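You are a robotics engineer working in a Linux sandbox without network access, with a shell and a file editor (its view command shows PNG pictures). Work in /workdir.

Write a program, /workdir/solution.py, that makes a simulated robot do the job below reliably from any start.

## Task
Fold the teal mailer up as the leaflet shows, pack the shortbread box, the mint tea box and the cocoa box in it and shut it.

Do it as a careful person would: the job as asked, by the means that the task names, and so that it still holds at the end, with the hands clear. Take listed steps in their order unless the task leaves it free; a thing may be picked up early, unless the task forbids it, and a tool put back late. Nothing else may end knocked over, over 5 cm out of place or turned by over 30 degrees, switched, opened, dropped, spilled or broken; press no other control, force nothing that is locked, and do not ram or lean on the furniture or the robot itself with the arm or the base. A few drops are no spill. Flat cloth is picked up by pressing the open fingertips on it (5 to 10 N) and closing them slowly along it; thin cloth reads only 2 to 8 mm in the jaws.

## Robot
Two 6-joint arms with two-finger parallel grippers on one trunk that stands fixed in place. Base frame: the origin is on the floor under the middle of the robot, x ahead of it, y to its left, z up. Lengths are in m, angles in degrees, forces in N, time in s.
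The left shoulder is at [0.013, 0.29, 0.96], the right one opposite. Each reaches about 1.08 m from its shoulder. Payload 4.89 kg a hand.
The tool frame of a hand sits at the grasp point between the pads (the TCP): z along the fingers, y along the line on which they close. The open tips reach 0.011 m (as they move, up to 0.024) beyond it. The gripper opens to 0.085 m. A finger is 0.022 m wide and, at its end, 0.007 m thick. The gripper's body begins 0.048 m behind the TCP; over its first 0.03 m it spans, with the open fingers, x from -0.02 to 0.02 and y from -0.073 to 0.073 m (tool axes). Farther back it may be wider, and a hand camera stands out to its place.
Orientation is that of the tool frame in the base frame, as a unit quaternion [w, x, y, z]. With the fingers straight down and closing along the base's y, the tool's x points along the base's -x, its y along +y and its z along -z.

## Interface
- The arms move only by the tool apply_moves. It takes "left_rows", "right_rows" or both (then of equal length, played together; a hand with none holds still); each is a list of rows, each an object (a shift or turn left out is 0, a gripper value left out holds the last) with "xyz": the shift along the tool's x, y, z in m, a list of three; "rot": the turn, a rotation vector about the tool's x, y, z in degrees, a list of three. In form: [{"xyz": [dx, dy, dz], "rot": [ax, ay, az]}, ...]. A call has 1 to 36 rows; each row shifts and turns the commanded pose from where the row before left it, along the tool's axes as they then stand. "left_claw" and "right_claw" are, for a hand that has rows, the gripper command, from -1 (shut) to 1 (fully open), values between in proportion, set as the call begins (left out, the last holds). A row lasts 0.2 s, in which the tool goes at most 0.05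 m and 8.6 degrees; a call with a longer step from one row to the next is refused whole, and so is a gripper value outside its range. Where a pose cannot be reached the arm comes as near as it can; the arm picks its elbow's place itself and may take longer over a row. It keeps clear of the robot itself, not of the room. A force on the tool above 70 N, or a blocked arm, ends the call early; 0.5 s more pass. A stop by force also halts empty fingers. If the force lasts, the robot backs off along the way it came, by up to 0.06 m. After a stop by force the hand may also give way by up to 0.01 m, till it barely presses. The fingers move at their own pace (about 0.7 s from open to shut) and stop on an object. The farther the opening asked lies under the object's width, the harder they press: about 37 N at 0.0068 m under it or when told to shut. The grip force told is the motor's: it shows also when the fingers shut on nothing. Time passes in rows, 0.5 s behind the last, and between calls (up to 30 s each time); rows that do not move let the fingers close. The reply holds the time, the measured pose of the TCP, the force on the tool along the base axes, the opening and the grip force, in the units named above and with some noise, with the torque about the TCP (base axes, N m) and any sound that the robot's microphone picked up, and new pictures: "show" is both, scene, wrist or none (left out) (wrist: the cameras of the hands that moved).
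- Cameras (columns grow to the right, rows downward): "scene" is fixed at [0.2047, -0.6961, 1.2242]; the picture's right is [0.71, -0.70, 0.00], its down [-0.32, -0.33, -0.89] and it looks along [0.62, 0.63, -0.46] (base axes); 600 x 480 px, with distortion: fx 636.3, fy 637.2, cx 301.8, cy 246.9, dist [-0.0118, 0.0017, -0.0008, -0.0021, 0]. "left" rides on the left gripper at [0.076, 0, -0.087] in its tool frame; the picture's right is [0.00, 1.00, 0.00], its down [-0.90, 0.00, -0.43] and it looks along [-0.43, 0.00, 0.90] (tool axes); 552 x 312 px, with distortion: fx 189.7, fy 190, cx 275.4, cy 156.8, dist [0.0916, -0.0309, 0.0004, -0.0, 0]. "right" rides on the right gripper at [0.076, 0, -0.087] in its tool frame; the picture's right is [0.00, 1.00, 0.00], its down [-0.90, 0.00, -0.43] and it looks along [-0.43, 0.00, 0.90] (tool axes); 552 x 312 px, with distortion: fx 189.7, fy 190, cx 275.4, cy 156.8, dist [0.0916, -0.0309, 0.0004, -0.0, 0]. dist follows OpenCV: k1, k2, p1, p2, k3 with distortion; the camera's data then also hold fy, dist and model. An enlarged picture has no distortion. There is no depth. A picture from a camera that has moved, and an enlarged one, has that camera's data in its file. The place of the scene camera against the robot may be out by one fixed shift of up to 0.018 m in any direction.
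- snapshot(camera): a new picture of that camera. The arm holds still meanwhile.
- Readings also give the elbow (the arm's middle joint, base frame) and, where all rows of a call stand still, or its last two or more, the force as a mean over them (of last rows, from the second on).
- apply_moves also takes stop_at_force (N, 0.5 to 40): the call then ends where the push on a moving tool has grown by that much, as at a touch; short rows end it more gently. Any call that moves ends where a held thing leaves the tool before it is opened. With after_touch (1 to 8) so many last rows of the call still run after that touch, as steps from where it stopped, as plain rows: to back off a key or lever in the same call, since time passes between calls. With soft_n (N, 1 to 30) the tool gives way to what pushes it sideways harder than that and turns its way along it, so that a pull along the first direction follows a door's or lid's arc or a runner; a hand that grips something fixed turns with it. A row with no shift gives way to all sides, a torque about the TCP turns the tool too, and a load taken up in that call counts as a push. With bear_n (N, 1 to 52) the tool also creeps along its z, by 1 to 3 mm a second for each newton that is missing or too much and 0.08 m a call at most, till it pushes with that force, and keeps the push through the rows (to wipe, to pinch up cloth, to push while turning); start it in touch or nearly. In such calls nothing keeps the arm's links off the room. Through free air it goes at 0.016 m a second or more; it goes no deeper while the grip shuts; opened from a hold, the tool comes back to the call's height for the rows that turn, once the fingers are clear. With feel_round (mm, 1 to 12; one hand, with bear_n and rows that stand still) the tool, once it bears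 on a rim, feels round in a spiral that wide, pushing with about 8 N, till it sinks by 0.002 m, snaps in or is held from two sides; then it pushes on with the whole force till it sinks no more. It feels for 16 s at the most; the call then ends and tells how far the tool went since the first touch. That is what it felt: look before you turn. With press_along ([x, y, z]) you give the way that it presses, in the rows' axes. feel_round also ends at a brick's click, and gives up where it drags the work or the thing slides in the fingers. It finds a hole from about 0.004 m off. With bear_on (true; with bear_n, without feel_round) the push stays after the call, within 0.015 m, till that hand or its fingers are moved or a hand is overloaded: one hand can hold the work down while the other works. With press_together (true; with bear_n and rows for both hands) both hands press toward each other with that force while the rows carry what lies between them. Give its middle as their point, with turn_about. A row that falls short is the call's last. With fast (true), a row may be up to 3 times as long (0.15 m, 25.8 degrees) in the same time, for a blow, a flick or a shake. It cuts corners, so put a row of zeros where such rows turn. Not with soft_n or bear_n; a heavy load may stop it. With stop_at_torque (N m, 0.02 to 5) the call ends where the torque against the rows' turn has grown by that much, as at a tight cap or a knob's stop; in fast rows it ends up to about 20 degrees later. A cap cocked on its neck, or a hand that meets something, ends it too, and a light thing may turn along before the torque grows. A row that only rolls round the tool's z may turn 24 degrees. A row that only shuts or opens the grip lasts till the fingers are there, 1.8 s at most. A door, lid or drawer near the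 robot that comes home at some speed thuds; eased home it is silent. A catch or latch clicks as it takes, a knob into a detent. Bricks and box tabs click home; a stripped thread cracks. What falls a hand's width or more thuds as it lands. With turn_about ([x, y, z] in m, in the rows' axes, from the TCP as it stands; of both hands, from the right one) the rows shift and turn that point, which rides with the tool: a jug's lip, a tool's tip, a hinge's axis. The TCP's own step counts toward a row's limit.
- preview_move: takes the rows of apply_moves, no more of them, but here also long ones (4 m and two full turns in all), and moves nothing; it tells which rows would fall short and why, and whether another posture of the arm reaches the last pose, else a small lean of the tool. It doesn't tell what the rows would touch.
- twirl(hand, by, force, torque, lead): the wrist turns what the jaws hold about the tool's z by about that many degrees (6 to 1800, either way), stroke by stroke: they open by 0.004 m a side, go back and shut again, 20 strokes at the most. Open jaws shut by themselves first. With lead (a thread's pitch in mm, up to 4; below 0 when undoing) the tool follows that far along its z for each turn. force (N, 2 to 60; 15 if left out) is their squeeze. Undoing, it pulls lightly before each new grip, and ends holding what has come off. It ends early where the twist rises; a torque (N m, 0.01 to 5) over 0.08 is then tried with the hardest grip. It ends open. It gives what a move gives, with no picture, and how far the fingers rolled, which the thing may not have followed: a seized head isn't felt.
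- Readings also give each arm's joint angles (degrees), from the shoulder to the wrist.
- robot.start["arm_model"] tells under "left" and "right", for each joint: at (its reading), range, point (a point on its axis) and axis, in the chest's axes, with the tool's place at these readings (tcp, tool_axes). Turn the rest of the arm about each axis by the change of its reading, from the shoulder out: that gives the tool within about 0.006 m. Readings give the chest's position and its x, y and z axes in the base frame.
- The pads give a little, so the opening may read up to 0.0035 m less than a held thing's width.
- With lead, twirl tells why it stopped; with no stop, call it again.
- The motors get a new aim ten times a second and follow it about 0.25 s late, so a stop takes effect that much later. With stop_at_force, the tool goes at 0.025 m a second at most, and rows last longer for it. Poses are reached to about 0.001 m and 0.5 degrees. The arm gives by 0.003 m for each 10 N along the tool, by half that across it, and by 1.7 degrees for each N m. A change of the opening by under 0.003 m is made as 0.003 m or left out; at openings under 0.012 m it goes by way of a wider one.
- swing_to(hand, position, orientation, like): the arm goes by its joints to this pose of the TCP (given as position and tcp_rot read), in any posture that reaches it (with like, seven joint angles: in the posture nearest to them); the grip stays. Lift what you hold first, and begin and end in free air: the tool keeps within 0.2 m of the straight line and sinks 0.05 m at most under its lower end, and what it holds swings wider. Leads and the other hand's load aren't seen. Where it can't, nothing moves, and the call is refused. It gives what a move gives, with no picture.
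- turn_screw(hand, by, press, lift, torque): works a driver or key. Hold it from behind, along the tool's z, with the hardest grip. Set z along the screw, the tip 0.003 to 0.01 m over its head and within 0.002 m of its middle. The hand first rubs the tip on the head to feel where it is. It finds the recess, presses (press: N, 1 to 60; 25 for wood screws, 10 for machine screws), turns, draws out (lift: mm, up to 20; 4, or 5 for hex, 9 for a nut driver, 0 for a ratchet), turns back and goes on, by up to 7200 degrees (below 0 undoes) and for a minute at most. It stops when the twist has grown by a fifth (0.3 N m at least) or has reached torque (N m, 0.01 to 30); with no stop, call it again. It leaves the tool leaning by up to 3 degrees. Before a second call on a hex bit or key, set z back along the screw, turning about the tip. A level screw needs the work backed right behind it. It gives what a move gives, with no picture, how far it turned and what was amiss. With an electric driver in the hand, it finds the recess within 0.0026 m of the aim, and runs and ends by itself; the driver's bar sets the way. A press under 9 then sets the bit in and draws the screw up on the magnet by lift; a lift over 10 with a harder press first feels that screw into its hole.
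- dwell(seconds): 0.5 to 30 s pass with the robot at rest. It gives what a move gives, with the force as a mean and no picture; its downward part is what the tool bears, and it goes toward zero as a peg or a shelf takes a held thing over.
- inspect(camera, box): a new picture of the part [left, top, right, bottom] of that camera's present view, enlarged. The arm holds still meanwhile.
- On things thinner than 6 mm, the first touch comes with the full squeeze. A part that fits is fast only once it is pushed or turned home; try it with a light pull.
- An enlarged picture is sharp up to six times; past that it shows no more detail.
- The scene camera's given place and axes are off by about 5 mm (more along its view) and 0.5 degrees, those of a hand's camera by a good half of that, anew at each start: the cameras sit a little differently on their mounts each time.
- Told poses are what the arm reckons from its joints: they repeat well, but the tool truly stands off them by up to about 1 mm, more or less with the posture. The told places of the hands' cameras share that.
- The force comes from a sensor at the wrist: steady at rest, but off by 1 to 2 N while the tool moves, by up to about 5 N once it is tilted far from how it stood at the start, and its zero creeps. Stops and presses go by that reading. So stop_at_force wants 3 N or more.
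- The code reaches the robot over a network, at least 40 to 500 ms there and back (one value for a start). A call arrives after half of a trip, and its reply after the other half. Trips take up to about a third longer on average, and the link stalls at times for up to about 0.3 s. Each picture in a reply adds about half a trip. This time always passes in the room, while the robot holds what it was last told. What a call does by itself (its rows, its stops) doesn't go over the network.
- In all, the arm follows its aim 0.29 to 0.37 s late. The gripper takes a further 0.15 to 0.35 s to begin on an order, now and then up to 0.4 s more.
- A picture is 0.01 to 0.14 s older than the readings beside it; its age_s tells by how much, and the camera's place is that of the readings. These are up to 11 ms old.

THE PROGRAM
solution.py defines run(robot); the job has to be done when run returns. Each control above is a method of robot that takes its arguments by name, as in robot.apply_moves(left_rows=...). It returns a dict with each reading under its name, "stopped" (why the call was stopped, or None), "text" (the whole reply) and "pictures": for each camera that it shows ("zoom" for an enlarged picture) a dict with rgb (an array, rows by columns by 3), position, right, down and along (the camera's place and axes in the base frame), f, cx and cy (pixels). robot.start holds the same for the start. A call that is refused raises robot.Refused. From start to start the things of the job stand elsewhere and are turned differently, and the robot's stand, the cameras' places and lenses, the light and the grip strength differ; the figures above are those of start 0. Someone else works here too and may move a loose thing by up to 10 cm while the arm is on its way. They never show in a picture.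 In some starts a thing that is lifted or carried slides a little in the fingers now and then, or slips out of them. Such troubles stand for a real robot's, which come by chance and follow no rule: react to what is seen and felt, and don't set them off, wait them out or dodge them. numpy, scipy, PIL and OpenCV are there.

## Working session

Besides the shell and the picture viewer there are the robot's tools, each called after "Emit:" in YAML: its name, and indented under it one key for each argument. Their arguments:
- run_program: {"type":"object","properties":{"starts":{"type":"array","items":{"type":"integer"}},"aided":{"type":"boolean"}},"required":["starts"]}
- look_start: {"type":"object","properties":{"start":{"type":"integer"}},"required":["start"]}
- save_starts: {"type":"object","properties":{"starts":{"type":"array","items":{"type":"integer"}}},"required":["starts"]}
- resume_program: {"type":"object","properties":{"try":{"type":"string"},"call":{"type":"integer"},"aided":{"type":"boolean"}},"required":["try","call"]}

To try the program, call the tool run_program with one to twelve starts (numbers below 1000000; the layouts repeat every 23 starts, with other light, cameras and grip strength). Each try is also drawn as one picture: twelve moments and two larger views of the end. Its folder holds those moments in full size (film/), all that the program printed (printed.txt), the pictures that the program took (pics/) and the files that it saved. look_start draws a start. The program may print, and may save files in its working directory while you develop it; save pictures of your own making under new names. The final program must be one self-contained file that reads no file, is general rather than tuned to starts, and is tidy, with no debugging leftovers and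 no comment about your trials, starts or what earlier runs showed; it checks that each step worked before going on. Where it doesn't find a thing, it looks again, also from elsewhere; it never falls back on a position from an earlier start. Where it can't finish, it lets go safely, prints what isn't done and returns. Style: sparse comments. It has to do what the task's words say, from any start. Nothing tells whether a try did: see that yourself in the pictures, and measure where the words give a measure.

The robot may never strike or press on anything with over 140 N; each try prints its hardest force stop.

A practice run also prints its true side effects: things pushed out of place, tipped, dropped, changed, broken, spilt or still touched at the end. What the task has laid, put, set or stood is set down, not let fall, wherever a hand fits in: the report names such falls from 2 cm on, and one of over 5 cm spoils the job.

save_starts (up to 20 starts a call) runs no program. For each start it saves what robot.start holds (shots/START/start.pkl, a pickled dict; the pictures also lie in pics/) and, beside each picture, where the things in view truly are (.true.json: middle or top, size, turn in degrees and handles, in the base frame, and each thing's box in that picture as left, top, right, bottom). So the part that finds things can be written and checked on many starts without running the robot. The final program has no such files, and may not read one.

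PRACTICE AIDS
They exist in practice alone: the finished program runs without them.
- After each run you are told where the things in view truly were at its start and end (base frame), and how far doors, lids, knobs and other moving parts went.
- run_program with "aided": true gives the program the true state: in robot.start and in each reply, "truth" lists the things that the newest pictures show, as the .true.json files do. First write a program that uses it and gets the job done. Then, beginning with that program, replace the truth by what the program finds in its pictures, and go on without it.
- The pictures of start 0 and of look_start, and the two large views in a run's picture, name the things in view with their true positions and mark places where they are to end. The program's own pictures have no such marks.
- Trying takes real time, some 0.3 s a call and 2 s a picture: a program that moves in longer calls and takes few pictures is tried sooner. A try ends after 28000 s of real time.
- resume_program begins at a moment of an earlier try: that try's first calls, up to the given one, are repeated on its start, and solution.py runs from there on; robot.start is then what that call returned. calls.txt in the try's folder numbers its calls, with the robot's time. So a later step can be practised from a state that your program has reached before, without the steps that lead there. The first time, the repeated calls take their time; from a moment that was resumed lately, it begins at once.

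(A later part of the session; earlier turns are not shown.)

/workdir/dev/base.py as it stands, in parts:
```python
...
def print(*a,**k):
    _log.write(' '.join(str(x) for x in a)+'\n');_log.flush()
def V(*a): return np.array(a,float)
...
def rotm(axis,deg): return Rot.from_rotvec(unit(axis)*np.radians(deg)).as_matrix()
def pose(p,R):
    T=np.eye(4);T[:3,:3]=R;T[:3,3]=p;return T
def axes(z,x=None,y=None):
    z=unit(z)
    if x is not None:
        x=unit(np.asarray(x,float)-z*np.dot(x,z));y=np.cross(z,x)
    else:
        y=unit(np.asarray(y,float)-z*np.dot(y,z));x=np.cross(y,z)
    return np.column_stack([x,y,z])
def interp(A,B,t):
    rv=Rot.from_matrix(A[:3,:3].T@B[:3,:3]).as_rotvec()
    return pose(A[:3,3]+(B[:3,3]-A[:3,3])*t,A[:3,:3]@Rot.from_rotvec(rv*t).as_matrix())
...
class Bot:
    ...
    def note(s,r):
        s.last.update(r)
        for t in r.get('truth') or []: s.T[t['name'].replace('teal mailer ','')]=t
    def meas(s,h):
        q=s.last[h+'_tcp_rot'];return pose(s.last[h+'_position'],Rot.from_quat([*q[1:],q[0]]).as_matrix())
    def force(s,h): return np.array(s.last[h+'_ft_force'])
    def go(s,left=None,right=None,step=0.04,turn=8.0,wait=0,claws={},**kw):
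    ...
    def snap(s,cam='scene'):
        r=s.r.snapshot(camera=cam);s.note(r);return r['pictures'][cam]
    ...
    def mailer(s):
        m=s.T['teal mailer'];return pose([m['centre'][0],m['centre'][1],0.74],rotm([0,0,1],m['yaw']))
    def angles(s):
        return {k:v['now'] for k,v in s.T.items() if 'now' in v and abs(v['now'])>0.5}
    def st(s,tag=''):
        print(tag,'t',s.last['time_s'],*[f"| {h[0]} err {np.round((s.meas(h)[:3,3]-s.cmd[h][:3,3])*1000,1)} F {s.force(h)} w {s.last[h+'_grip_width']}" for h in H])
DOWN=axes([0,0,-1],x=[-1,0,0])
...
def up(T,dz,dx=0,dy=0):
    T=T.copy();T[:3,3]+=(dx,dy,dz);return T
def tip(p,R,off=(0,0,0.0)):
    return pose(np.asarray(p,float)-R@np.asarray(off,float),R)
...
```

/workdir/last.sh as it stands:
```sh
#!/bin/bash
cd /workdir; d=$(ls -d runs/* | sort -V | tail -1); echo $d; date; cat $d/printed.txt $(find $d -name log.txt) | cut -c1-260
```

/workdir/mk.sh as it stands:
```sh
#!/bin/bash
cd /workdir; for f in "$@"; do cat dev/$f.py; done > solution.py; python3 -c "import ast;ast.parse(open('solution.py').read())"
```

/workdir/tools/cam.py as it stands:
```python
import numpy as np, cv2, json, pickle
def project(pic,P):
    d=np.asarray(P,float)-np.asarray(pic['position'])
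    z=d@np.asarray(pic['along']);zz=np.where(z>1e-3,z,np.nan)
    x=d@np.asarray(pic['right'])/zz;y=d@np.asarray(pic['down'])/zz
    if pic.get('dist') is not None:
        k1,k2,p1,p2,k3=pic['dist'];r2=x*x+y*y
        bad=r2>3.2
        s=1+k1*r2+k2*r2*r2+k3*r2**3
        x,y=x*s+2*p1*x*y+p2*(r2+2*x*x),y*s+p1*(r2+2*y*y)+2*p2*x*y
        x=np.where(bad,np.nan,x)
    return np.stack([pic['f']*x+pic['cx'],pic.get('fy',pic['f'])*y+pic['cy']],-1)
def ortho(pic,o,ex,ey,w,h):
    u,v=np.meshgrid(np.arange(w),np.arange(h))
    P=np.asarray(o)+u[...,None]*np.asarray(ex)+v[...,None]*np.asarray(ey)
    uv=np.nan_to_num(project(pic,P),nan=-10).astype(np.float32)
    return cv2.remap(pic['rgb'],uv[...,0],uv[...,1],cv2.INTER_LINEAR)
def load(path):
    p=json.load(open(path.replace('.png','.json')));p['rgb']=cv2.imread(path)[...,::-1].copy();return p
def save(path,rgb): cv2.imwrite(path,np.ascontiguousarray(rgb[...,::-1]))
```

```bash
cd /workdir; ./last.sh; d=$(ls -d runs/* | sort -V | tail -1); ls $d $d/pics | grep -v json | tr '\n' ' '; cat $d/calls.txt | tr '\n' ';'
```

```text
runs/007_start12
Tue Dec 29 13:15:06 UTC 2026
drag [ 0.75  -0.165] -2.0
drag [ 0.693 -0.116] -4.0
drag [ 0.671 -0.094] -4.0
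drag [ 0.665 -0.087] -3.0
{'name': 'teal mailer', 'centre': [0.662, -0.082, 0.741], 'size': [0.186, 0.118, 0.003], 'yaw': -2.0, 'tilt': 0, 'foot_top_z': [0.74, 0.743]}
runs/007_start12: T.pkl calls.txt film film.png log.txt pics printed.txt solution.py  runs/007_start12/pics: 000_left.png 000_right.png 000_scene.png 006_right.png 011_right.png 016_right.png 021_right.png 023_right.png 025_zoom.png 026_zoom.png 027_right.png 028_zoom.png 029_zoom.png 030_right.png 032_zoom.png 033_zoom.png 034_right.png 035_zoom.png 036_zoom.png 1 1.8 s apply_moves;2 4.5 s apply_moves;3 5.9 s apply_moves;4 8.1 s apply_moves;5 9.3 s apply_moves;6 10.8 s apply_moves;7 12.2 s apply_moves;8 13.6 s apply_moves;9 14.8 s apply_moves;10 16.1 s apply_moves;11 17.5 s apply_moves;12 18.5 s apply_moves;13 19.7 s apply_moves;14 20.9 s apply_moves;15 22.3 s apply_moves;16 23.4 s apply_moves;17 24.6 s apply_moves;18 26.7 s apply_moves;19 28.5 s apply_moves;20 28.8 s inspect;21 29.1 s inspect;22 31.0 s apply_moves;23 31.2 s inspect;24 31.5 s inspect;25 33.6 s apply_moves;26 33.9 s inspect;27 34.1 s inspect;28 35.8 s apply_moves;29 36.1 s inspect;30 36.4 s inspect;
```

```bash
cd /workdir; cat > /tmp/a.py <<'E'
import sys;sys.path.insert(0,'tools')
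from cam import *
d='runs/007_start12/pics/'
a=np.radians(-1.6);ex=np.array([np.cos(a),np.sin(a),0]);ey=np.array([-np.sin(a),np.cos(a),0]);c=np.array([0.662,-0.082,0.743])
r=0.0003
x0,y0=-0.235,0.295;w,h=900,1410
out=np.zeros((h,w,3),np.uint8)
for f in ['030_right','025_zoom','028_zoom','032_zoom','035_zoom']:
    im=ortho(load(d+f+'.png'),c+x0*ex+y0*ey,r*ex,-r*ey,w,h)
    m=im.max(2)>45;m=cv2.erode(m.astype(np.uint8),np.ones((3,3)))>0
    out[m]=im[m]
for x in range(-220,40,20):
    u=int(round((x/1000-x0)/r));out[::6,u]=255;cv2.putText(out,str(x),(u+2,12),0,0.4,(255,255,0))
for y in range(-120,300,20):
    v=int(round((y0-y/1000)/r));out[v,::6]=255;cv2.putText(out,str(y),(2,v-2),0,0.4,(255,255,0))
save('v/m.png',out)
E
python3 /tmp/a.py
```

```text
(no output)
```

View /workdir/v/m.png

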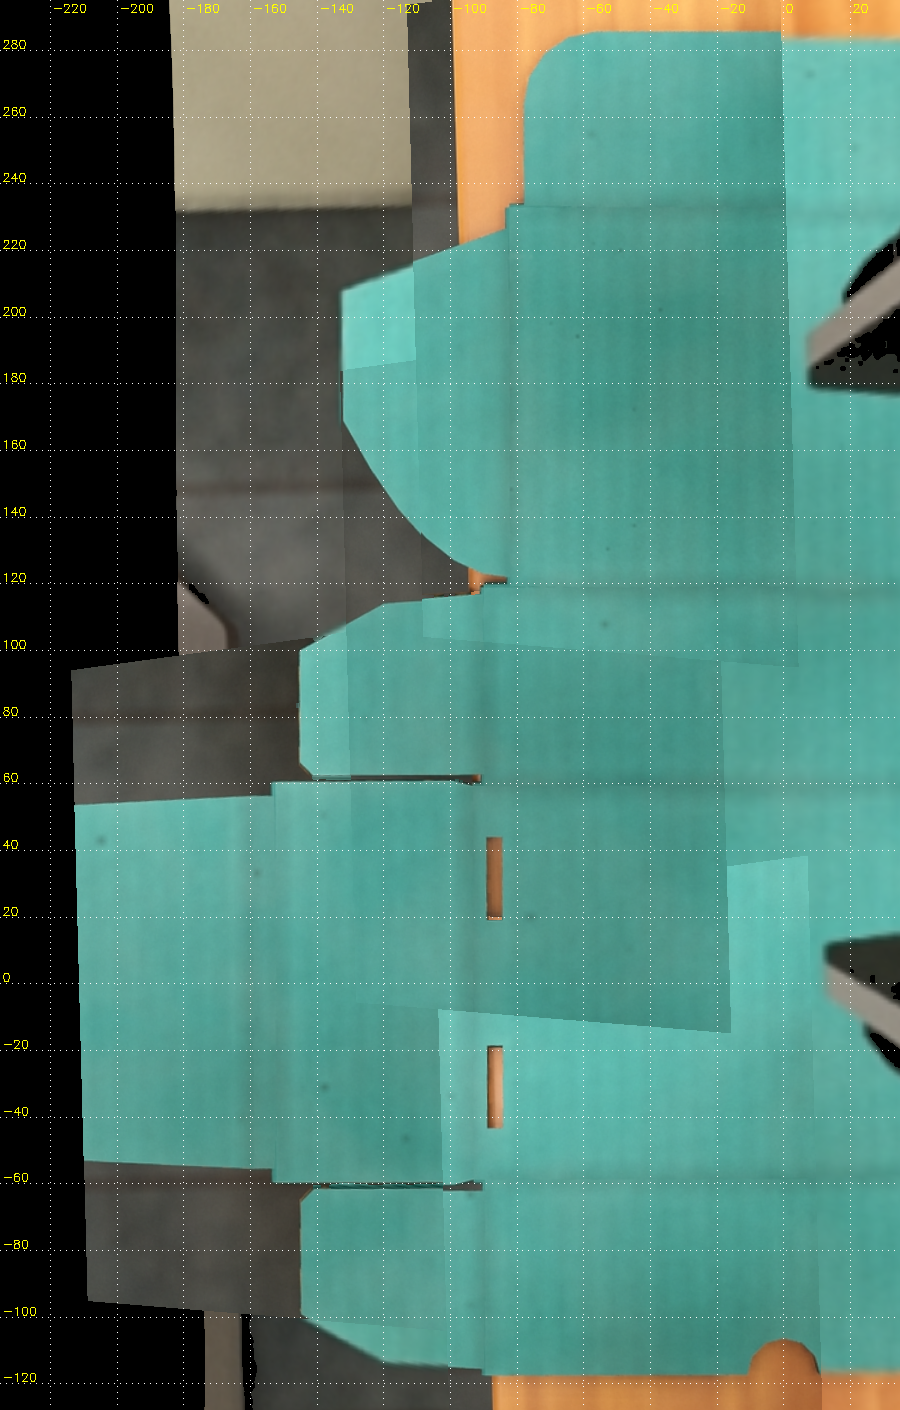

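```bash
cd /workdir; cat > dev/e4.py <<'E'
def run(robot):
    b=Bot(robot);b.go(right=pose([0.62,-0.3,0.92],DOWN),show='scene');M=pose([0.662,-0.082,0.74],rotm([0,0,1],-1.6))
    def hold(Y,tilt,dz=0.007):
        R=axes([0,-np.sin(np.radians(tilt)),-np.cos(np.radians(tilt))],x=[0,1,0])
        P=M@tip([0,Y,0.003],R,(0.011 if tilt else 0,0,0.011))
        b.go(left=up(P,0.08),claws={'left':1});b.go(left=up(P,0.003));b.go(left=up(P,-dz),step=0.003,wait=2);b.st('hold')
    hold(-0.02,25)
    R=axes([0,0,-1],x=[0,-1,0])
    def fp(a,r,dz=0): 
        a=np.radians(a);return M@tip(V(0.03,-0.059-r*np.cos(a),dz+0.059*np.sin(a)),R,(-0.011,0,0.024))
    b.go(right=fp(0,0.067,0.03),claws={'right':-1},wait=2)
    b.go(right=fp(0,0.067,0.006));b.go(right=fp(0,0.067,-0.004),step=0.001,stop_at_force=4);b.st('table')
    L=np.linalg.inv(M)@b.cmd['right'];dz=L[2,3]-0.024;print('dz',dz)
    b.go(right=fp(0,0.050,dz),step=0.001,stop_at_force=6);b.st('edge')
    L=np.linalg.inv(M)@b.cmd['right'];r=-L[1,3]-0.011-0.059;print('r',r)
    b.go(right=fp(0,r-0.003,dz),step=0.001,wait=2);b.st('push')
    b.go(right=[fp(a,r-0.003,dz) for a in np.arange(3,16,3)],wait=2,show='scene');b.st('15');print(b.angles(),b.T['teal mailer']['centre'])
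    b.go(right=[fp(a,r-0.002,dz-0.0002*(a-15)) for a in np.arange(18,46,3)],wait=2,show='scene');b.st('45');print(b.angles(),b.T['teal mailer']['centre'])
    def ft(a,r=0.048):
        a=np.radians(a);p=V(0.03,-0.059,0.0015)+r*V(0,-np.cos(a),np.sin(a))+0.0015*V(0,-np.sin(a),-np.cos(a))
        return M@tip(p,axes([0,0.3,-1],x=[0,-1,0]),(-0.011,0,0.024))
    b.go(right=[ft(a) for a in np.arange(50,91,5)],wait=3,show='scene');b.st('90');print('held',b.angles(),b.T['teal mailer']['centre'])
    b.go(right=up(ft(90),0,0,-0.06),wait=3,show='scene');b.st('free');print('free',b.angles())
E
./mk.sh base e4
```

```text
(no output)
```

Emit:
resume_program:
  try: "007_start12"
  call: 18
  aided: true

```text
start 12: the program ran to its end; ended at 62 s after 13 calls; force stops 0; side effects: tea mailer is still touched; picture: runs/008_start12/film.png
truly, at the start (base frame, m): teal mailer middle [0.75, -0.165, 0.741], turned -2.0 degrees; shortbread box middle [0.824, -0.378, 0.755], turned -123.0 degrees; teal mailer inside top [0.75, -0.161, 0.743], turned -2.0 degrees; mint tea box middle [0.946, 0.099, 0.758], turned 71.0 degrees; cocoa box middle [1.006, -0.364, 0.757], turned -66.0 degrees; teal mailer left lid wing middle [0.653, 0.015, 0.741], turned to 0.0 degrees (shut 90.0, open 0.0); teal mailer left front ear middle [0.63, -0.248, 0.741], turned to -0.0 degrees (shut 90.0, open 0.0); teal mailer front wall middle [0.746, -0.254, 0.741], turned to 0.0 degrees (shut 90.0, open 0.0); teal mailer tuck flap middle [0.76, 0.093, 0.741], turned to -0.0 degrees (shut 90.0, open 0.0); teal mailer left back ear middle [0.637, -0.073, 0.741], turned to 0.0 degrees (shut 90.0, open 0.0); teal mailer left outer wall middle [0.627, -0.16, 0.741], turned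 to -0.0 degrees (shut 90.0, open 0.0); teal mailer left wall top middle [0.594, -0.159, 0.741], turned to -0.0 degrees (shut 90.0, open 0.0); teal mailer lid middle [0.757, 0.01, 0.741], turned to -0.0 degrees (shut 90.0, open 0.0); teal mailer left inner wall middle [0.562, -0.158, 0.741], turned to -0.0 degrees (shut 90.0, open 0.0); teal mailer right front ear middle [0.862, -0.257, 0.741], turned to -0.0 degrees (shut 90.0, open 0.0); teal mailer back wall middle [0.753, -0.077, 0.741], turned to -0.0 degrees (shut 90.0, open 0.0)
truly, at the end (base frame, m): teal mailer middle [0.663, -0.07, 0.742], turned -2.0 degrees; shortbread box middle [0.824, -0.378, 0.755], turned -123.0 degrees; teal mailer inside top [0.663, -0.066, 0.743], turned -2.0 degrees; mint tea box middle [0.946, 0.099, 0.758], turned 71.0 degrees; cocoa box middle [1.006, -0.364, 0.757], turned -66.0 degrees; teal mailer front wall middle [0.661, -0.158, 0.742], turned to 1.3 degrees (shut 90.0, open 0.0); teal mailer left front ear middle [0.545, -0.154, 0.742], turned to 0.0 degrees (shut 90.0, open 0.0); teal mailer right front ear middle [0.777, -0.16, 0.742], turned to 0.0 degrees (shut 90.0, open 0.0); teal mailer left outer wall middle [0.54, -0.066, 0.741], turned to -0.0 degrees (shut 90.0, open 0.0); teal mailer back wall middle [0.666, 0.019, 0.741], turned to -0.0 degrees (shut 90.0, open 0.0); teal mailer right outer wall middle [0.786, -0.073, 0.742], turned to 0.0 degrees (shut 90.0, open 0.0); teal mailer left wall top middle [0.507, -0.065, 0.741], turned to -0.0 degrees (shut 90.0, open 0.0); teal mailer right wall top middle [0.819, -0.074, 0.742], turned to -0.0 degrees (shut 90.0, open 0.0); teal mailer left back ear middle [0.55, 0.021, 0.742], turned to 0.0 degrees (shut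 90.0, open 0.0); teal mailer right back ear middle [0.782, 0.014, 0.742], turned to 0.0 degrees (shut 90.0, open 0.0); teal mailer left inner wall middle [0.475, -0.064, 0.741], turned to -0.0 degrees (shut 90.0, open 0.0)
truly, parts that move: teal mailer left lid wing turns from 90 (shut) to 0 (open) degrees: 0 at the start, 0 to 0 on the way, 0 at the end; teal mailer left front ear turns from 90 (shut) to 0 (open) degrees: -0 at the start, -0 to -0 on the way, 0 at the end; teal mailer front wall turns from 90 (shut) to 0 (open) degrees: 0 at the start, 0 to 1.3 on the way, 1.3 at the end; teal mailer tuck flap turns from 90 (shut) to 0 (open) degrees: -0 at the start, -0 to -0 on the way, -0 at the end; teal mailer left back ear turns from 90 (shut) to 0 (open) degrees: 0 at the start, 0 to 0 on the way, 0 at the end; teal mailer left outer wall turns from 90 (shut) to 0 (open) degrees: -0 at the start, -0 to -0 on the way, -0 at the end; teal mailer left wall top turns from 90 (shut) to 0 (open) degrees: -0 at the start, -0 to -0 on the way, -0 at the end; teal mailer lid turns from 90 (shut) to 0 (open) degrees: -0 at the start, -0 to -0 on the way, 0 at the end
```

```bash
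cd /workdir; ./last.sh
```

```text
runs/008_start12
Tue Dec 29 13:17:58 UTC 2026
hold t 37.6 | l err [-2.2 -0.2  6.1] F [-4.3  0.7 18.6] w 0.0856 | r err [-0.2  0.1  0. ] F [ 0.6  0.7 -0.1] w 0.0853
table t 44.8 | l err [-2.1 -0.2  6.6] F [-1.  -0.7  2.5] w 0.0856 | r err [0. 0. 0.] F [ 0.1 -0.2  1.1] w 0.0
dz -0.00019999999999995716
edge t 49.0 | l err [-2.2  0.1  6.5] F [-0.4  0.   2.3] w 0.0853 | r err [-0.  -0.3  0.3] F [-0.4 -2.5  0.1] w 0.0
r 0.05000000000000002
push t 50.8 | l err [-2.2  0.1  6.5] F [-0.4  0.1  2.4] w 0.0853 | r err [ 0.3 -0.7  0. ] F [ 0.2 -2.6  1.3] w 0.0
15 t 53.0 | l err [-2.1  0.1  6.5] F [-0.1 -0.1  2.4] w 0.0853 | r err [0.5 0.1 0.4] F [ 0.3  0.1 -0.5] w 0.0
{'front wall': 1.3} [0.663, -0.07, 0.742]
45 t 56.3 | l err [-2.2  0.1  6.5] F [-0.1 -0.4  2.5] w 0.0853 | r err [-0.2  0.3 -0.4] F [ 0.2 -0.3 -0.4] w 0.0
{'front wall': 1.3} [0.663, -0.07, 0.742]
90 t 60.0 | l err [-2.1 -0.1  6.4] F [-0.7 -1.   3.3] w 0.0853 | r err [-0.5 -0.5 -0.1] F [ 0.9 -0.2  1. ] w 0.0
held {'front wall': 1.3} [0.663, -0.07, 0.742]
free t 61.9 | l err [-2.1  0.   6.4] F [-0.8  0.1  3.5] w 0.0853 | r err [-0.  -0.4 -0. ] F [0.7 0.8 1.1] w 0.0
free {'front wall': 1.3}
```

```bash
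cd /workdir; cat >> dev/base.py <<'E'
def bear(b,h,n=25):
    d=b.cmd[h][:3,:3].T@V(0,0,-1)
    r=b.go(**{h:b.cmd[h]},wait=5,bear_n=n,bear_on=True,press_along=d.tolist());b.st('bear')
E
python3 - <<'E'
s=open('/workdir/dev/e4.py').read()
s=s.replace("b.go(left=up(P,0.003));b.go(left=up(P,-dz),step=0.003,wait=2);b.st('hold')","b.go(left=up(P,0.001));bear(b,'left',30)")
s=s.replace("b.go(right=fp(0,r-0.003,dz),step=0.001,wait=2);b.st('push')","b.go(right=fp(0,r-0.003,dz),step=0.001,wait=2);b.st('push');print(b.last['text'])")
open('/workdir/dev/e4.py','w').write(s)
E
./mk.sh base e4
```

```text
(no output)
```

Emit:
resume_program:
  try: "007_start12"
  call: 18
  aided: true

```text
start 12: the program ran to its end; ended at 62 s after 13 calls; force stops 0; side effects: tea mailer is still touched; picture: runs/009_start12/film.png
truly, at the start (base frame, m): teal mailer middle [0.75, -0.165, 0.741], turned -2.0 degrees; shortbread box middle [0.824, -0.378, 0.755], turned -123.0 degrees; teal mailer inside top [0.75, -0.161, 0.743], turned -2.0 degrees; mint tea box middle [0.946, 0.099, 0.758], turned 71.0 degrees; cocoa box middle [1.006, -0.364, 0.757], turned -66.0 degrees; teal mailer left lid wing middle [0.653, 0.015, 0.741], turned to 0.0 degrees (shut 90.0, open 0.0); teal mailer left front ear middle [0.63, -0.248, 0.741], turned to -0.0 degrees (shut 90.0, open 0.0); teal mailer front wall middle [0.746, -0.254, 0.741], turned to 0.0 degrees (shut 90.0, open 0.0); teal mailer tuck flap middle [0.76, 0.093, 0.741], turned to -0.0 degrees (shut 90.0, open 0.0); teal mailer left back ear middle [0.637, -0.073, 0.741], turned to 0.0 degrees (shut 90.0, open 0.0); teal mailer left outer wall middle [0.627, -0.16, 0.741], turned to -0.0 degrees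 (shut 90.0, open 0.0); teal mailer left wall top middle [0.594, -0.159, 0.741], turned to -0.0 degrees (shut 90.0, open 0.0); teal mailer lid middle [0.757, 0.01, 0.741], turned to -0.0 degrees (shut 90.0, open 0.0); teal mailer left inner wall middle [0.562, -0.158, 0.741], turned to -0.0 degrees (shut 90.0, open 0.0); teal mailer right front ear middle [0.862, -0.257, 0.741], turned to -0.0 degrees (shut 90.0, open 0.0); teal mailer back wall middle [0.753, -0.077, 0.741], turned to -0.0 degrees (shut 90.0, open 0.0)
truly, at the end (base frame, m): teal mailer middle [0.662, -0.082, 0.741], turned -1.0 degrees; shortbread box middle [0.824, -0.378, 0.755], turned -123.0 degrees; teal mailer inside top [0.662, -0.078, 0.743], turned -1.0 degrees; mint tea box middle [0.946, 0.099, 0.758], turned 71.0 degrees; cocoa box middle [1.006, -0.364, 0.757], turned -66.0 degrees; teal mailer front wall middle [0.66, -0.17, 0.741], turned to 0.0 degrees (shut 90.0, open 0.0); teal mailer back wall middle [0.665, 0.007, 0.741], turned to -0.0 degrees (shut 90.0, open 0.0); teal mailer right front ear middle [0.776, -0.172, 0.742], turned to 0.0 degrees (shut 90.0, open 0.0); teal mailer left outer wall middle [0.539, -0.079, 0.741], turned to -0.0 degrees (shut 90.0, open 0.0); teal mailer right outer wall middle [0.785, -0.085, 0.742], turned to 0.0 degrees (shut 90.0, open 0.0); teal mailer left front ear middle [0.544, -0.166, 0.742], turned to 0.0 degrees (shut 90.0, open 0.0); teal mailer left wall top middle [0.507, -0.078, 0.741], turned to -0.0 degrees (shut 90.0, open 0.0); teal mailer left back ear middle [0.549, 0.008, 0.742], turned to 0.0 degrees (shut 90.0, open 0.0); teal mailer right wall top middle [0.818, -0.086, 0.742], turned to -0.0 degrees (shut 90.0, open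 0.0); teal mailer right back ear middle [0.781, 0.002, 0.742], turned to 0.0 degrees (shut 90.0, open 0.0); teal mailer left inner wall middle [0.474, -0.077, 0.741], turned to -0.0 degrees (shut 90.0, open 0.0)
truly, parts that move: teal mailer left lid wing turns from 90 (shut) to 0 (open) degrees: 0 at the start, 0 to 0 on the way, 0 at the end; teal mailer left front ear turns from 90 (shut) to 0 (open) degrees: -0 at the start, -0 to -0 on the way, 0 at the end; teal mailer front wall turns from 90 (shut) to 0 (open) degrees: 0 at the start, 0 to 0 on the way, 0 at the end; teal mailer tuck flap turns from 90 (shut) to 0 (open) degrees: -0 at the start, -0 to -0 on the way, -0 at the end; teal mailer left back ear turns from 90 (shut) to 0 (open) degrees: 0 at the start, 0 to 0 on the way, 0 at the end; teal mailer left outer wall turns from 90 (shut) to 0 (open) degrees: -0 at the start, -0 to -0 on the way, -0 at the end; teal mailer left wall top turns from 90 (shut) to 0 (open) degrees: -0 at the start, -0 to -0 on the way, -0 at the end; teal mailer lid turns from 90 (shut) to 0 (open) degrees: -0 at the start, -0 to -0 on the way, 0 at the end
```

```bash
cd /workdir; ./last.sh | grep -v -e ^left_ -e ^right_ -e ^chest
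```

```text
runs/009_start12
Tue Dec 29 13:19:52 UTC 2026
bear t 37.6 | l err [0. 0. 0.] F [-5.1 -0.3 30.7] w 0.0856 | r err [-0.4  0.1  0.2] F [ 0.6  0.7 -0.2] w 0.0853
table t 45.0 | l err [0.1 0.  0. ] F [-4.8 -0.2 30.4] w 0.0856 | r err [0. 0. 0.] F [ 1.  -0.3  1.9] w 0.0
dz 2.0816681711721685e-17
edge t 48.0 | l err [0.2 0.  0. ] F [-4.8 -0.5 30.4] w 0.0856 | r err [0. 0. 0.] F [ 0.9 -1.5  1.3] w 0.0
r 0.058698417816061846
push t 50.0 | l err [0.2 0.  0. ] F [-4.8 -0.4 30.5] w 0.0861 | r err [ 0.2 -3.  -0.1] F [ 1.9 -9.1  1.3] w 0.0
time_s: 50.0
right joints allow a turn about the tool's z of: [250.0, -90.0]
15 t 52.4 | l err [0.2 0.  0. ] F [-4.7 -0.4 30.4] w 0.0861 | r err [-0.6 -0.2 -0.4] F [ 0.2 -0.1  0. ] w 0.0
{} [0.662, -0.082, 0.741]
45 t 55.7 | l err [0.2 0.  0. ] F [-4.4 -0.3 30.4] w 0.0861 | r err [ 0.4 -0.1 -0. ] F [ 0.  -0.4 -0.4] w 0.0
{} [0.662, -0.082, 0.741]
90 t 59.4 | l err [0.3 0.  0. ] F [-4.4 -0.4 30.3] w 0.0861 | r err [-0.6 -0.2  0.4] F [ 0.8 -0.3  0.6] w 0.0
held {} [0.662, -0.082, 0.741]
free t 62.1 | l err [0.3 0.  0. ] F [-5.5 -0.1 30.6] w 0.0861 | r err [ 0.9  0.5 -0.8] F [0.6 0.8 1.2] w 0.0
free {}
```

```bash
cd /workdir; cat runs/009_start12/calls.txt | tail -14 | tr '\n' ';'; cat > dev/e5.py <<'E'
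def run(robot):
    b=Bot(robot);M=pose([0.662,-0.082,0.74],rotm([0,0,1],-1.6))
    b.go(right=pose([0.62,-0.3,0.85],DOWN),claws={'right':-1},wait=3)
    R=axes([0,-np.sin(np.radians(30)),-np.cos(np.radians(30))],x=[0,1,0])
    P=M@tip([0,0.03,0.003],R,(0.011,0,0.011))
    b.go(left=up(P,0.08),claws={'left':1});b.go(left=up(P,0.001));bear(b,'left',40)
    def F(tag):
        print(tag,b.force('right'),'err',np.round((b.meas('right')[:3,3]-b.cmd['right'][:3,3])*1000,1),b.last['right_grip_width'])
    # tip rubbed on the card
    for name,R,off in (('flat',axes([0,0,-1],x=[0,-1,0]),(0,0,0.024)),('tilt y',axes([0,0.4,-1],x=[0,-1,0]),(0.011,0,0.024)),('tilt x',axes([0,0.4,-1],x=[-1,0,0]),(0,-0.0075,0.024))):
        P=M@tip([0.02,-0.09,0.003],R,off)
        b.go(right=up(P,0.02));b.go(right=up(P,0.003),wait=2);F(name+' free');b.go(right=up(P,-0.003),wait=1);F(name+' press')
        b.go(right=up(P,-0.003,0.02),step=0.004);F(' +x');b.go(right=up(P,-0.003,-0.01),step=0.004);F(' -x');b.go(right=up(P,0.02))
    # pad face on the edge
    R=axes([0,0.1,-1],x=[-1,0,0]);P=M@tip([0.04,-0.1175,0.0012],R,(0,-0.02,0.022))
    b.go(right=up(P,0.02,0,-0.004),claws={'right':0.04/0.0425-1},wait=4);b.go(right=up(P,0,0,-0.004),wait=2);F('pad free')
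    b.go(right=up(P,0,0,0.004),step=0.002,wait=2);F('pad push')
    b.go(right=up(P,0,0.012,0.004),step=0.003);F(' +x');b.go(right=up(P,0,-0.006,0.004),step=0.003);F(' -x')
    b.go(right=up(P,0.012,-0.006,0.005),step=0.002,wait=2,show='scene');F(' lifted');print(b.angles())
E
./mk.sh base e5
```

```text
18 26.7 s apply_moves;19 29.1 s apply_moves;20 34.4 s apply_moves;21 35.6 s apply_moves;22 37.6 s apply_moves;23 41.2 s apply_moves;24 42.2 s apply_moves;25 45.0 s apply_moves;26 48.0 s apply_moves;27 50.0 s apply_moves;28 52.4 s apply_moves;29 55.7 s apply_moves;30 59.4 s apply_moves;31 62.1 s apply_moves;
```

Emit:
resume_program:
  try: "007_start12"
  call: 18
  aided: true

```text
start 12: the program ran to its end; ended at 81 s after 28 calls; force stops 0; side effects: tea mailer is still touched; picture: runs/010_start12/film.png
truly, at the start (base frame, m): teal mailer middle [0.75, -0.165, 0.741], turned -2.0 degrees; shortbread box middle [0.824, -0.378, 0.755], turned -123.0 degrees; teal mailer inside top [0.75, -0.161, 0.743], turned -2.0 degrees; mint tea box middle [0.946, 0.099, 0.758], turned 71.0 degrees; cocoa box middle [1.006, -0.364, 0.757], turned -66.0 degrees; teal mailer left lid wing middle [0.653, 0.015, 0.741], turned to 0.0 degrees (shut 90.0, open 0.0); teal mailer left front ear middle [0.63, -0.248, 0.741], turned to -0.0 degrees (shut 90.0, open 0.0); teal mailer front wall middle [0.746, -0.254, 0.741], turned to 0.0 degrees (shut 90.0, open 0.0); teal mailer tuck flap middle [0.76, 0.093, 0.741], turned to -0.0 degrees (shut 90.0, open 0.0); teal mailer left back ear middle [0.637, -0.073, 0.741], turned to 0.0 degrees (shut 90.0, open 0.0); teal mailer left outer wall middle [0.627, -0.16, 0.741], turned to -0.0 degrees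 (shut 90.0, open 0.0); teal mailer left wall top middle [0.594, -0.159, 0.741], turned to -0.0 degrees (shut 90.0, open 0.0); teal mailer lid middle [0.757, 0.01, 0.741], turned to -0.0 degrees (shut 90.0, open 0.0); teal mailer left inner wall middle [0.562, -0.158, 0.741], turned to -0.0 degrees (shut 90.0, open 0.0); teal mailer right front ear middle [0.862, -0.257, 0.741], turned to -0.0 degrees (shut 90.0, open 0.0); teal mailer back wall middle [0.753, -0.077, 0.741], turned to -0.0 degrees (shut 90.0, open 0.0)
truly, at the end (base frame, m): teal mailer middle [0.663, -0.081, 0.741], turned -1.0 degrees; shortbread box middle [0.824, -0.378, 0.755], turned -123.0 degrees; teal mailer inside top [0.663, -0.077, 0.743], turned -1.0 degrees; mint tea box middle [0.946, 0.099, 0.758], turned 71.0 degrees; cocoa box middle [1.006, -0.364, 0.757], turned -66.0 degrees; teal mailer front wall middle [0.662, -0.169, 0.742], turned to 0.3 degrees (shut 90.0, open 0.0); teal mailer back wall middle [0.665, 0.007, 0.742], turned to 0.1 degrees (shut 90.0, open 0.0); teal mailer right front ear middle [0.778, -0.171, 0.742], turned to 0.0 degrees (shut 90.0, open 0.0); teal mailer left outer wall middle [0.54, -0.079, 0.741], turned to -0.0 degrees (shut 90.0, open 0.0); teal mailer right outer wall middle [0.786, -0.084, 0.742], turned to 0.1 degrees (shut 90.0, open 0.0); teal mailer left back ear middle [0.549, 0.008, 0.742], turned to 0.4 degrees (shut 90.0, open 0.0); teal mailer right back ear middle [0.781, 0.004, 0.742], turned to 0.0 degrees (shut 90.0, open 0.0); teal mailer lid middle [0.667, 0.094, 0.742], turned to -0.1 degrees (shut 90.0, open 0.0); teal mailer left front ear middle [0.546, -0.166, 0.742], turned to 0.0 degrees (shut 90.0, open 0.0); teal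 mailer left wall top middle [0.507, -0.078, 0.741], turned to -0.0 degrees (shut 90.0, open 0.0); teal mailer right wall top middle [0.819, -0.084, 0.742], turned to -0.0 degrees (shut 90.0, open 0.0)
truly, parts that move: teal mailer left lid wing turns from 90 (shut) to 0 (open) degrees: 0 at the start, 0 to 0 on the way, 0 at the end; teal mailer left front ear turns from 90 (shut) to 0 (open) degrees: -0 at the start, -0 to -0 on the way, 0 at the end; teal mailer front wall turns from 90 (shut) to 0 (open) degrees: 0 at the start, 0 to 0.7 on the way, 0.3 at the end; teal mailer tuck flap turns from 90 (shut) to 0 (open) degrees: -0 at the start, -0 to -0 on the way, -0 at the end; teal mailer left back ear turns from 90 (shut) to 0 (open) degrees: 0 at the start, 0 to 0.4 on the way, 0.4 at the end; teal mailer left outer wall turns from 90 (shut) to 0 (open) degrees: -0 at the start, -0 to -0 on the way, -0 at the end; teal mailer left wall top turns from 90 (shut) to 0 (open) degrees: -0 at the start, -0 to -0 on the way, -0 at the end; teal mailer lid turns from 90 (shut) to 0 (open) degrees: -0 at the start, -0.1 to -0 on the way, -0.1 at the end
```

```bash
cd /workdir; ./last.sh
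```

```text
runs/010_start12
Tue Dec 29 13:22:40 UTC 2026
bear t 37.1 | l err [0. 0. 0.] F [-8.1 -0.1 40.3] w 0.0856 | r err [-0.8  0.2  0.9] F [0.  0.1 0. ] w 0.0
flat free [0.2 0.3 0.4] err [-0.6  0.   0.5] 0.0
flat press [-1.8  0.4  7.1] err [-0.5 -0.4  2.6] 0.0
 +x [-4.4 -0.1  8.2] err [-0.9  0.4  2.6] 0.0
 -x [ 3.3 -0.4  5.2] err [ 1.8 -0.6  2.6] 0.0
tilt y free [0.8 0.4 1.7] err [ 0.4 -0.2  0.4] 0.0
tilt y press [-0.5  0.1  8.6] err [-0.2 -0.4  2.6] 0.0
 +x [-2.7  0.5  7.5] err [-0.7 -0.4  2.6] 0.0
 -x [ 3.2 -0.5  6. ] err [ 2.3 -0.5  2.7] 0.0
tilt x free [1.1 0.1 1.9] err [ 0.5 -0.2 -0.1] 0.0
tilt x press [-0.3 -1.7  5. ] err [ 0.6 -0.8  1.1] 0.0
 +x [-1.5  0.3  4.8] err [ 0.1 -0.5  1.1] 0.0
 -x [2.8 0.4 3.9] err [ 1.5 -0.5  1.3] 0.0
pad free [0.7 0.5 0.8] err [ 1.  -0.4  0. ] 0.04
pad push [ 1.  -8.5 -0.2] err [ 0.9 -2.9  0.1] 0.0412
 +x [-2.8 -6.4  0.1] err [ 0.1 -2.1  0.2] 0.0412
 -x [ 3.1 -5.4  0.5] err [ 2.3 -2.1  0.3] 0.0409
 lifted [0.3 0.5 0.4] err [ 1.4 -0.3 -0.2] 0.04
{}
```

```bash
cd /workdir; cat > dev/e4.py <<'E'
def run(robot):
    b=Bot(robot);b.go(right=pose([0.62,-0.3,0.85],DOWN),claws={'right':-1},wait=3);M=pose([0.662,-0.082,0.74],rotm([0,0,1],-1.3))
    def hold(Y,tilt,n):
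        R=axes([0,-np.sin(np.radians(tilt)),-np.cos(np.radians(tilt))],x=[0,1,0])
        P=M@tip([0,Y,0.003],R,(0.011 if tilt else 0,0,0.011))
        b.go(left=[up(b.cmd['left'],0.02),up(P,0.02),up(P,0.001)],claws={'left':1});bear(b,'left',n)
    hold(-0.02,28,45)
    R=axes([0,0,-1],x=[0,-1,0])
    def fp(a,r,dz=0): 
        a=np.radians(a);return M@tip(V(0.03,-0.059-r*np.cos(a),dz+0.059*np.sin(a)),R,(-0.011,0,0.024))
    b.go(right=[fp(0,0.064,0.02),fp(0,0.064,0.0)])
    r=0.0587-0.008
    b.go(right=fp(0,r,0),step=0.002,wait=2);b.st('push')
    b.go(right=[fp(a,r,0) for a in np.arange(2,11,2)],wait=2,show='scene');b.st('10');print(b.angles(),b.T['teal mailer']['centre'])
    b.go(right=[fp(a,r+0.0001*(a-10),-0.0002*(a-10)) for a in np.arange(13,41,3)],wait=2,show='scene');b.st('40');print(b.angles(),b.T['teal mailer']['centre'])
    if b.angles().get('front wall',0)<20: return
    def ft(a,r=0.048,t=None):
        t=np.interp(a,[40,90,130,180],[0,0.5,0.9,0.9]) 
        a=np.radians(a);p=V(0.03,-0.059,0.0015)+r*V(0,-np.cos(a),np.sin(a))+0.0015*V(0,-np.sin(a),-np.cos(a))
        return M@tip(p,axes([0,t,-1],x=[0,-1,0]),(-0.011 if a<np.pi/2+np.arctan(t)*0+np.pi/2-np.arctan(t) else 0.011,0,0.024))
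    a0=50
    for a in (90,120,150,170):
        if a==120: hold(0.045,35,30)
        b.go(right=[ft(x) for x in np.arange(a0,a+1,5)],wait=3,show='scene');b.st(a);print('held',b.angles(),b.T['teal mailer']['centre'])
        a0=a//2-10
        b.go(right=[ft(x) for x in np.arange(a,a0-1,-10)],wait=3,show='scene');b.st('free');print('free',b.angles())
E
./mk.sh base e4
```

```text
(no output)
```

Emit:
resume_program:
  try: "007_start12"
  call: 18
  aided: true

```text
start 12: the program ran to its end; ended at 49 s after 7 calls; force stops 0; side effects: tea mailer is still touched; picture: runs/011_start12/film.png
truly, at the start (base frame, m): teal mailer middle [0.75, -0.165, 0.741], turned -2.0 degrees; shortbread box middle [0.824, -0.378, 0.755], turned -123.0 degrees; teal mailer inside top [0.75, -0.161, 0.743], turned -2.0 degrees; mint tea box middle [0.946, 0.099, 0.758], turned 71.0 degrees; cocoa box middle [1.006, -0.364, 0.757], turned -66.0 degrees; teal mailer left lid wing middle [0.653, 0.015, 0.741], turned to 0.0 degrees (shut 90.0, open 0.0); teal mailer left front ear middle [0.63, -0.248, 0.741], turned to -0.0 degrees (shut 90.0, open 0.0); teal mailer front wall middle [0.746, -0.254, 0.741], turned to 0.0 degrees (shut 90.0, open 0.0); teal mailer tuck flap middle [0.76, 0.093, 0.741], turned to -0.0 degrees (shut 90.0, open 0.0); teal mailer left back ear middle [0.637, -0.073, 0.741], turned to 0.0 degrees (shut 90.0, open 0.0); teal mailer left outer wall middle [0.627, -0.16, 0.741], turned to -0.0 degrees (shut 90.0, open 0.0); teal mailer left wall top middle [0.594, -0.159, 0.741], turned to -0.0 degrees (shut 90.0, open 0.0); teal mailer lid middle [0.757, 0.01, 0.741], turned to -0.0 degrees (shut 90.0, open 0.0);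 teal mailer left inner wall middle [0.562, -0.158, 0.741], turned to -0.0 degrees (shut 90.0, open 0.0); teal mailer right front ear middle [0.862, -0.257, 0.741], turned to -0.0 degrees (shut 90.0, open 0.0); teal mailer back wall middle [0.753, -0.077, 0.741], turned to -0.0 degrees (shut 90.0, open 0.0)
truly, at the end (base frame, m): teal mailer middle [0.663, -0.08, 0.741], turned -1.0 degrees; shortbread box middle [0.824, -0.378, 0.755], turned -123.0 degrees; teal mailer inside top [0.663, -0.076, 0.743], turned -1.0 degrees; mint tea box middle [0.946, 0.099, 0.758], turned 71.0 degrees; cocoa box middle [1.006, -0.364, 0.757], turned -66.0 degrees; teal mailer front wall middle [0.662, -0.168, 0.742], turned to 0.0 degrees (shut 90.0, open 0.0); teal mailer right front ear middle [0.778, -0.168, 0.742], turned to 0.0 degrees (shut 90.0, open 0.0); teal mailer back wall middle [0.664, 0.009, 0.742], turned to 0.0 degrees (shut 90.0, open 0.0); teal mailer left outer wall middle [0.54, -0.078, 0.742], turned to 0.0 degrees (shut 90.0, open 0.0); teal mailer right outer wall middle [0.786, -0.081, 0.742], turned to 0.2 degrees (shut 90.0, open 0.0); teal mailer left front ear middle [0.545, -0.165, 0.742], turned to 1.3 degrees (shut 90.0, open 0.0); teal mailer left wall top middle [0.507, -0.078, 0.742], turned to 0.0 degrees (shut 90.0, open 0.0); teal mailer right wall top middle [0.818, -0.082, 0.742], turned to -0.0 degrees (shut 90.0, open 0.0); teal mailer left back ear middle [0.548, 0.009, 0.742], turned to 0.7 degrees (shut 90.0, open 0.0); teal mailer right back ear middle [0.78, 0.006, 0.742], turned to 0.1 degrees (shut 90.0, open 0.0); teal mailer left inner wall middle [0.474, -0.077, 0.742], turned to 0.0 degrees (shut 90.0, open 0.0)
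truly, parts that move: teal mailer left lid wing turns from 90 (shut) to 0 (open) degrees: 0 at the start, 0 to 0 on the way, 0 at the end; teal mailer left front ear turns from 90 (shut) to 0 (open) degrees: -0 at the start, -0 to 1.3 on the way, 1.3 at the end; teal mailer front wall turns from 90 (shut) to 0 (open) degrees: 0 at the start, 0 to 8.3 on the way, 0 at the end; teal mailer tuck flap turns from 90 (shut) to 0 (open) degrees: -0 at the start, -0 to -0 on the way, -0 at the end; teal mailer left back ear turns from 90 (shut) to 0 (open) degrees: 0 at the start, 0 to 0.7 on the way, 0.7 at the end; teal mailer left outer wall turns from 90 (shut) to 0 (open) degrees: -0 at the start, -0 to 0.1 on the way, 0 at the end; teal mailer left wall top turns from 90 (shut) to 0 (open) degrees: -0 at the start, -0 to -0 on the way, 0 at the end; teal mailer lid turns from 90 (shut) to 0 (open) degrees: -0 at the start, -0 to -0 on the way, 0 at the end
```

```bash
cd /workdir; ./last.sh
```

```text
runs/011_start12
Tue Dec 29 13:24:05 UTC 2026
bear t 36.5 | l err [0. 0. 0.] F [-8.9  1.2 44.9] w 0.0861 | r err [-1.1  0.2  1. ] F [ 0.5  0.2 -0.4] w 0.0
push t 43.4 | l err [ 1.6  1.3 -0.2] F [-4.1  4.  43.9] w 0.0864 | r err [-0.2 -5.2  0.2] F [  0.4 -15.8   1.7] w 0.0
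10 t 45.6 | l err [ 1.6  1.3 -0.2] F [-4.   4.5 43.9] w 0.0864 | r err [ 0.3 -5.  -1.9] F [  0.5 -15.1  -1.4] w 0.0
{'front wall': 8.3, 'left back ear': 0.7, 'left front ear': 1.3} [0.663, -0.08, 0.741]
40 t 48.9 | l err [ 1.7  1.4 -0.2] F [-3.6  3.7 43.5] w 0.0864 | r err [-0.6 -0.2 -0.7] F [ 0.2 -0.5 -0.3] w 0.0
{'left back ear': 0.7, 'left front ear': 1.3} [0.663, -0.08, 0.741]
```

```bash
cd /workdir; python3 - <<'E'
s=open('/workdir/dev/e4.py').read()
a=s.index("    r=0.0587-0.008");z=s.index("    if b.angles().get")
s=s[:a]+"""    r=0.0587-0.011
    b.go(right=fp(0,r,0),step=0.004,wait=1);b.st('push')
    b.go(right=[fp(a,r+0.00022*max(a-15,0),-0.00025*max(a-20,0)) for a in np.arange(5,46,5)],wait=2,show='scene');b.st('45');print(b.angles(),b.T['teal mailer']['centre'])
"""+s[z:]
s=s.replace("hold(-0.02,28,45)","hold(-0.02,28,50)")
open('/workdir/dev/e4.py','w').write(s)
E
./mk.sh base e4
```

```text
(no output)
```

Emit:
resume_program:
  try: "007_start12"
  call: 18
  aided: true

```text
start 12: the program ran to its end; ended at 47 s after 6 calls; force stops 1, the hardest at 70 N; side effects: tea mailer is still touched; picture: runs/012_start12/film.png
truly, at the start (base frame, m): teal mailer middle [0.75, -0.165, 0.741], turned -2.0 degrees; shortbread box middle [0.824, -0.378, 0.755], turned -123.0 degrees; teal mailer inside top [0.75, -0.161, 0.743], turned -2.0 degrees; mint tea box middle [0.946, 0.099, 0.758], turned 71.0 degrees; cocoa box middle [1.006, -0.364, 0.757], turned -66.0 degrees; teal mailer left lid wing middle [0.653, 0.015, 0.741], turned to 0.0 degrees (shut 90.0, open 0.0); teal mailer left front ear middle [0.63, -0.248, 0.741], turned to -0.0 degrees (shut 90.0, open 0.0); teal mailer front wall middle [0.746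, -0.254, 0.741], turned to 0.0 degrees (shut 90.0, open 0.0); teal mailer tuck flap middle [0.76, 0.093, 0.741], turned to -0.0 degrees (shut 90.0, open 0.0); teal mailer left back ear middle [0.637, -0.073, 0.741], turned to 0.0 degrees (shut 90.0, open 0.0); teal mailer left outer wall middle [0.627, -0.16, 0.741], turned to -0.0 degrees (shut 90.0, open 0.0); teal mailer left wall top middle [0.594, -0.159, 0.741], turned to -0.0 degrees (shut 90.0, open 0.0); teal mailer lid middle [0.757, 0.01, 0.741], turned to -0.0 degrees (shut 90.0, open 0.0); teal mailer left inner wall middle [0.562, -0.158, 0.741], turned to -0.0 degrees (shut 90.0, open 0.0); teal mailer right front ear middle [0.862, -0.257, 0.741], turned to -0.0 degrees (shut 90.0, open 0.0); teal mailer back wall middle [0.753, -0.077, 0.741], turned to -0.0 degrees (shut 90.0, open 0.0)
truly, at the end (base frame, m): teal mailer middle [0.662, -0.075, 0.741], turned 0.0 degrees; shortbread box middle [0.824, -0.378, 0.755], turned -123.0 degrees; teal mailer inside top [0.662, -0.071, 0.743], turned 0.0 degrees; mint tea box middle [0.946, 0.099, 0.758], turned 71.0 degrees; cocoa box middle [1.006, -0.364, 0.757], turned -66.0 degrees; teal mailer front wall middle [0.662, -0.163, 0.742], turned to 1.0 degrees (shut 90.0, open 0.0); teal mailer right front ear middle [0.778, -0.163, 0.742], turned to 0.0 degrees (shut 90.0, open 0.0); teal mailer back wall middle [0.662, 0.013, 0.742], turned to 0.0 degrees (shut 90.0, open 0.0); teal mailer left outer wall middle [0.539, -0.075, 0.741], turned to -0.1 degrees (shut 90.0, open 0.0); teal mailer left front ear middle [0.546, -0.162, 0.743], turned to 1.2 degrees (shut 90.0, open 0.0); teal mailer right outer wall middle [0.785, -0.076, 0.742], turned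 to 0.1 degrees (shut 90.0, open 0.0); teal mailer left wall top middle [0.506, -0.075, 0.741], turned to 0.0 degrees (shut 90.0, open 0.0); teal mailer right wall top middle [0.818, -0.076, 0.742], turned to -0.0 degrees (shut 90.0, open 0.0); teal mailer left back ear middle [0.546, 0.012, 0.742], turned to 0.6 degrees (shut 90.0, open 0.0); teal mailer right back ear middle [0.778, 0.012, 0.742], turned to 0.1 degrees (shut 90.0, open 0.0); teal mailer left inner wall middle [0.474, -0.074, 0.741], turned to 0.0 degrees (shut 90.0, open 0.0)
truly, parts that move: teal mailer left lid wing turns from 90 (shut) to 0 (open) degrees: 0 at the start, 0 to 0 on the way, 0 at the end; teal mailer left front ear turns from 90 (shut) to 0 (open) degrees: -0 at the start, -0 to 1.2 on the way, 1.2 at the end; teal mailer front wall turns from 90 (shut) to 0 (open) degrees: 0 at the start, 0 to 1 on the way, 1 at the end; teal mailer tuck flap turns from 90 (shut) to 0 (open) degrees: -0 at the start, -0 to -0 on the way, -0 at the end; teal mailer left back ear turns from 90 (shut) to 0 (open) degrees: 0 at the start, 0 to 0.6 on the way, 0.6 at the end; teal mailer left outer wall turns from 90 (shut) to 0 (open) degrees: -0 at the start, -0.1 to -0 on the way, -0.1 at the end; teal mailer left wall top turns from 90 (shut) to 0 (open) degrees: -0 at the start, -0 to -0 on the way, 0 at the end; teal mailer lid turns from 90 (shut) to 0 (open) degrees: -0 at the start, -0 to -0 on the way, 0 at the end
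```

```bash
cd /workdir; ./last.sh
```

```text
runs/012_start12
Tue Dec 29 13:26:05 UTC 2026
bear t 36.5 | l err [0. 0. 0.] F [-9.9  1.6 48.9] w 0.0861 | r err [-1.2  0.2  1. ] F [ 0.5  0.2 -0.4] w 0.0
STOPPED stopped in row 6 (left hand): the force on the tool passed its limit at 70 N (the readings are from after the stop); the commanded pose is now the measured one
push t 42.6 | l err [0.2 0.1 0.7] F [0.5 0.2 3.3] w 0.0861 | r err [0. 0. 0.] F [-0.3  1.8  2. ] w 0.0
  TEXT ['stops so far: 1, the hardest at 70 N']
45 t 46.4 | l err [0.8 0.1 0.8] F [-0.2  0.3  4. ] w 0.0856 | r err [ 0.9 -0.7 -0.2] F [ 0.7 -0.4 -0.4] w 0.0
{'front wall': 1.0, 'left back ear': 0.6, 'left front ear': 1.2} [0.662, -0.075, 0.741]
```

```bash
cd /workdir; tail -3 runs/006_start19/calls.txt; cat > dev/e6.py <<'E'
def run(robot):
    b=Bot(robot);b.snap();M=b.mailer();print(b.T['teal mailer'])
    b.go(left=up(b.cmd['left'],0.06,-0.04),right=up(b.cmd['right'],0.04))
    R=axes([-0.5,0,-1],x=[1,0,0]);P=M@tip([0.06,0.075,0.003],R,(0.011,0,0.011))
    b.go(right=[up(P,0.03),up(P,0.001)],claws={'right':1});bear(b,'right',25)
    def ft(a,r=0.046):
        R=axes([0.3,np.interp(a,[40,90,130,180],[0.5,0.5,0.6,0.3]),-1],y=[0,1,0])
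        if R[0,0]>0: R=R@rotm([0,0,1],180)
        a=np.radians(a);n=V(0,-np.sin(a),-np.cos(a));p=V(-0.03,-0.059,0.0015)+r*V(0,-np.cos(a),np.sin(a))+0.0015*n
        C=[V(x,y,0.024) for x in (-0.011,0.011) for y in (-0.0075,0.0075)]
        d=min((R@(c-V(0,0,0.024)))@n for c in C)
        return M@tip(p-d*n,R,(0,0,0.024))
    b.go(left=[up(ft(40),0.05,-0.04),up(ft(40),0.0,-0.04)]);a0=45
    for a,w in ((90,0),(120,0),(120,10),(150,0),(170,0),(180,0)):
        b.go(left=[ft(x) for x in np.arange(a0,a+1,10 if (a-a0)%10==0 else 5)],wait=3,show='scene');b.st(a);print('held',b.angles(),b.T['teal mailer']['centre'])
        if w: b.note(robot.dwell(seconds=w));b.st('dwell')
        a0=a//20*10-10
        b.go(left=[ft(x) for x in np.arange(a,a0-1,-10)],wait=2,show='scene');b.st('free');print('free',b.angles())
E
./mk.sh base e6
```

```text
33 91.3 s apply_moves
34 112.5 s dwell
35 112.9 s snapshot
```

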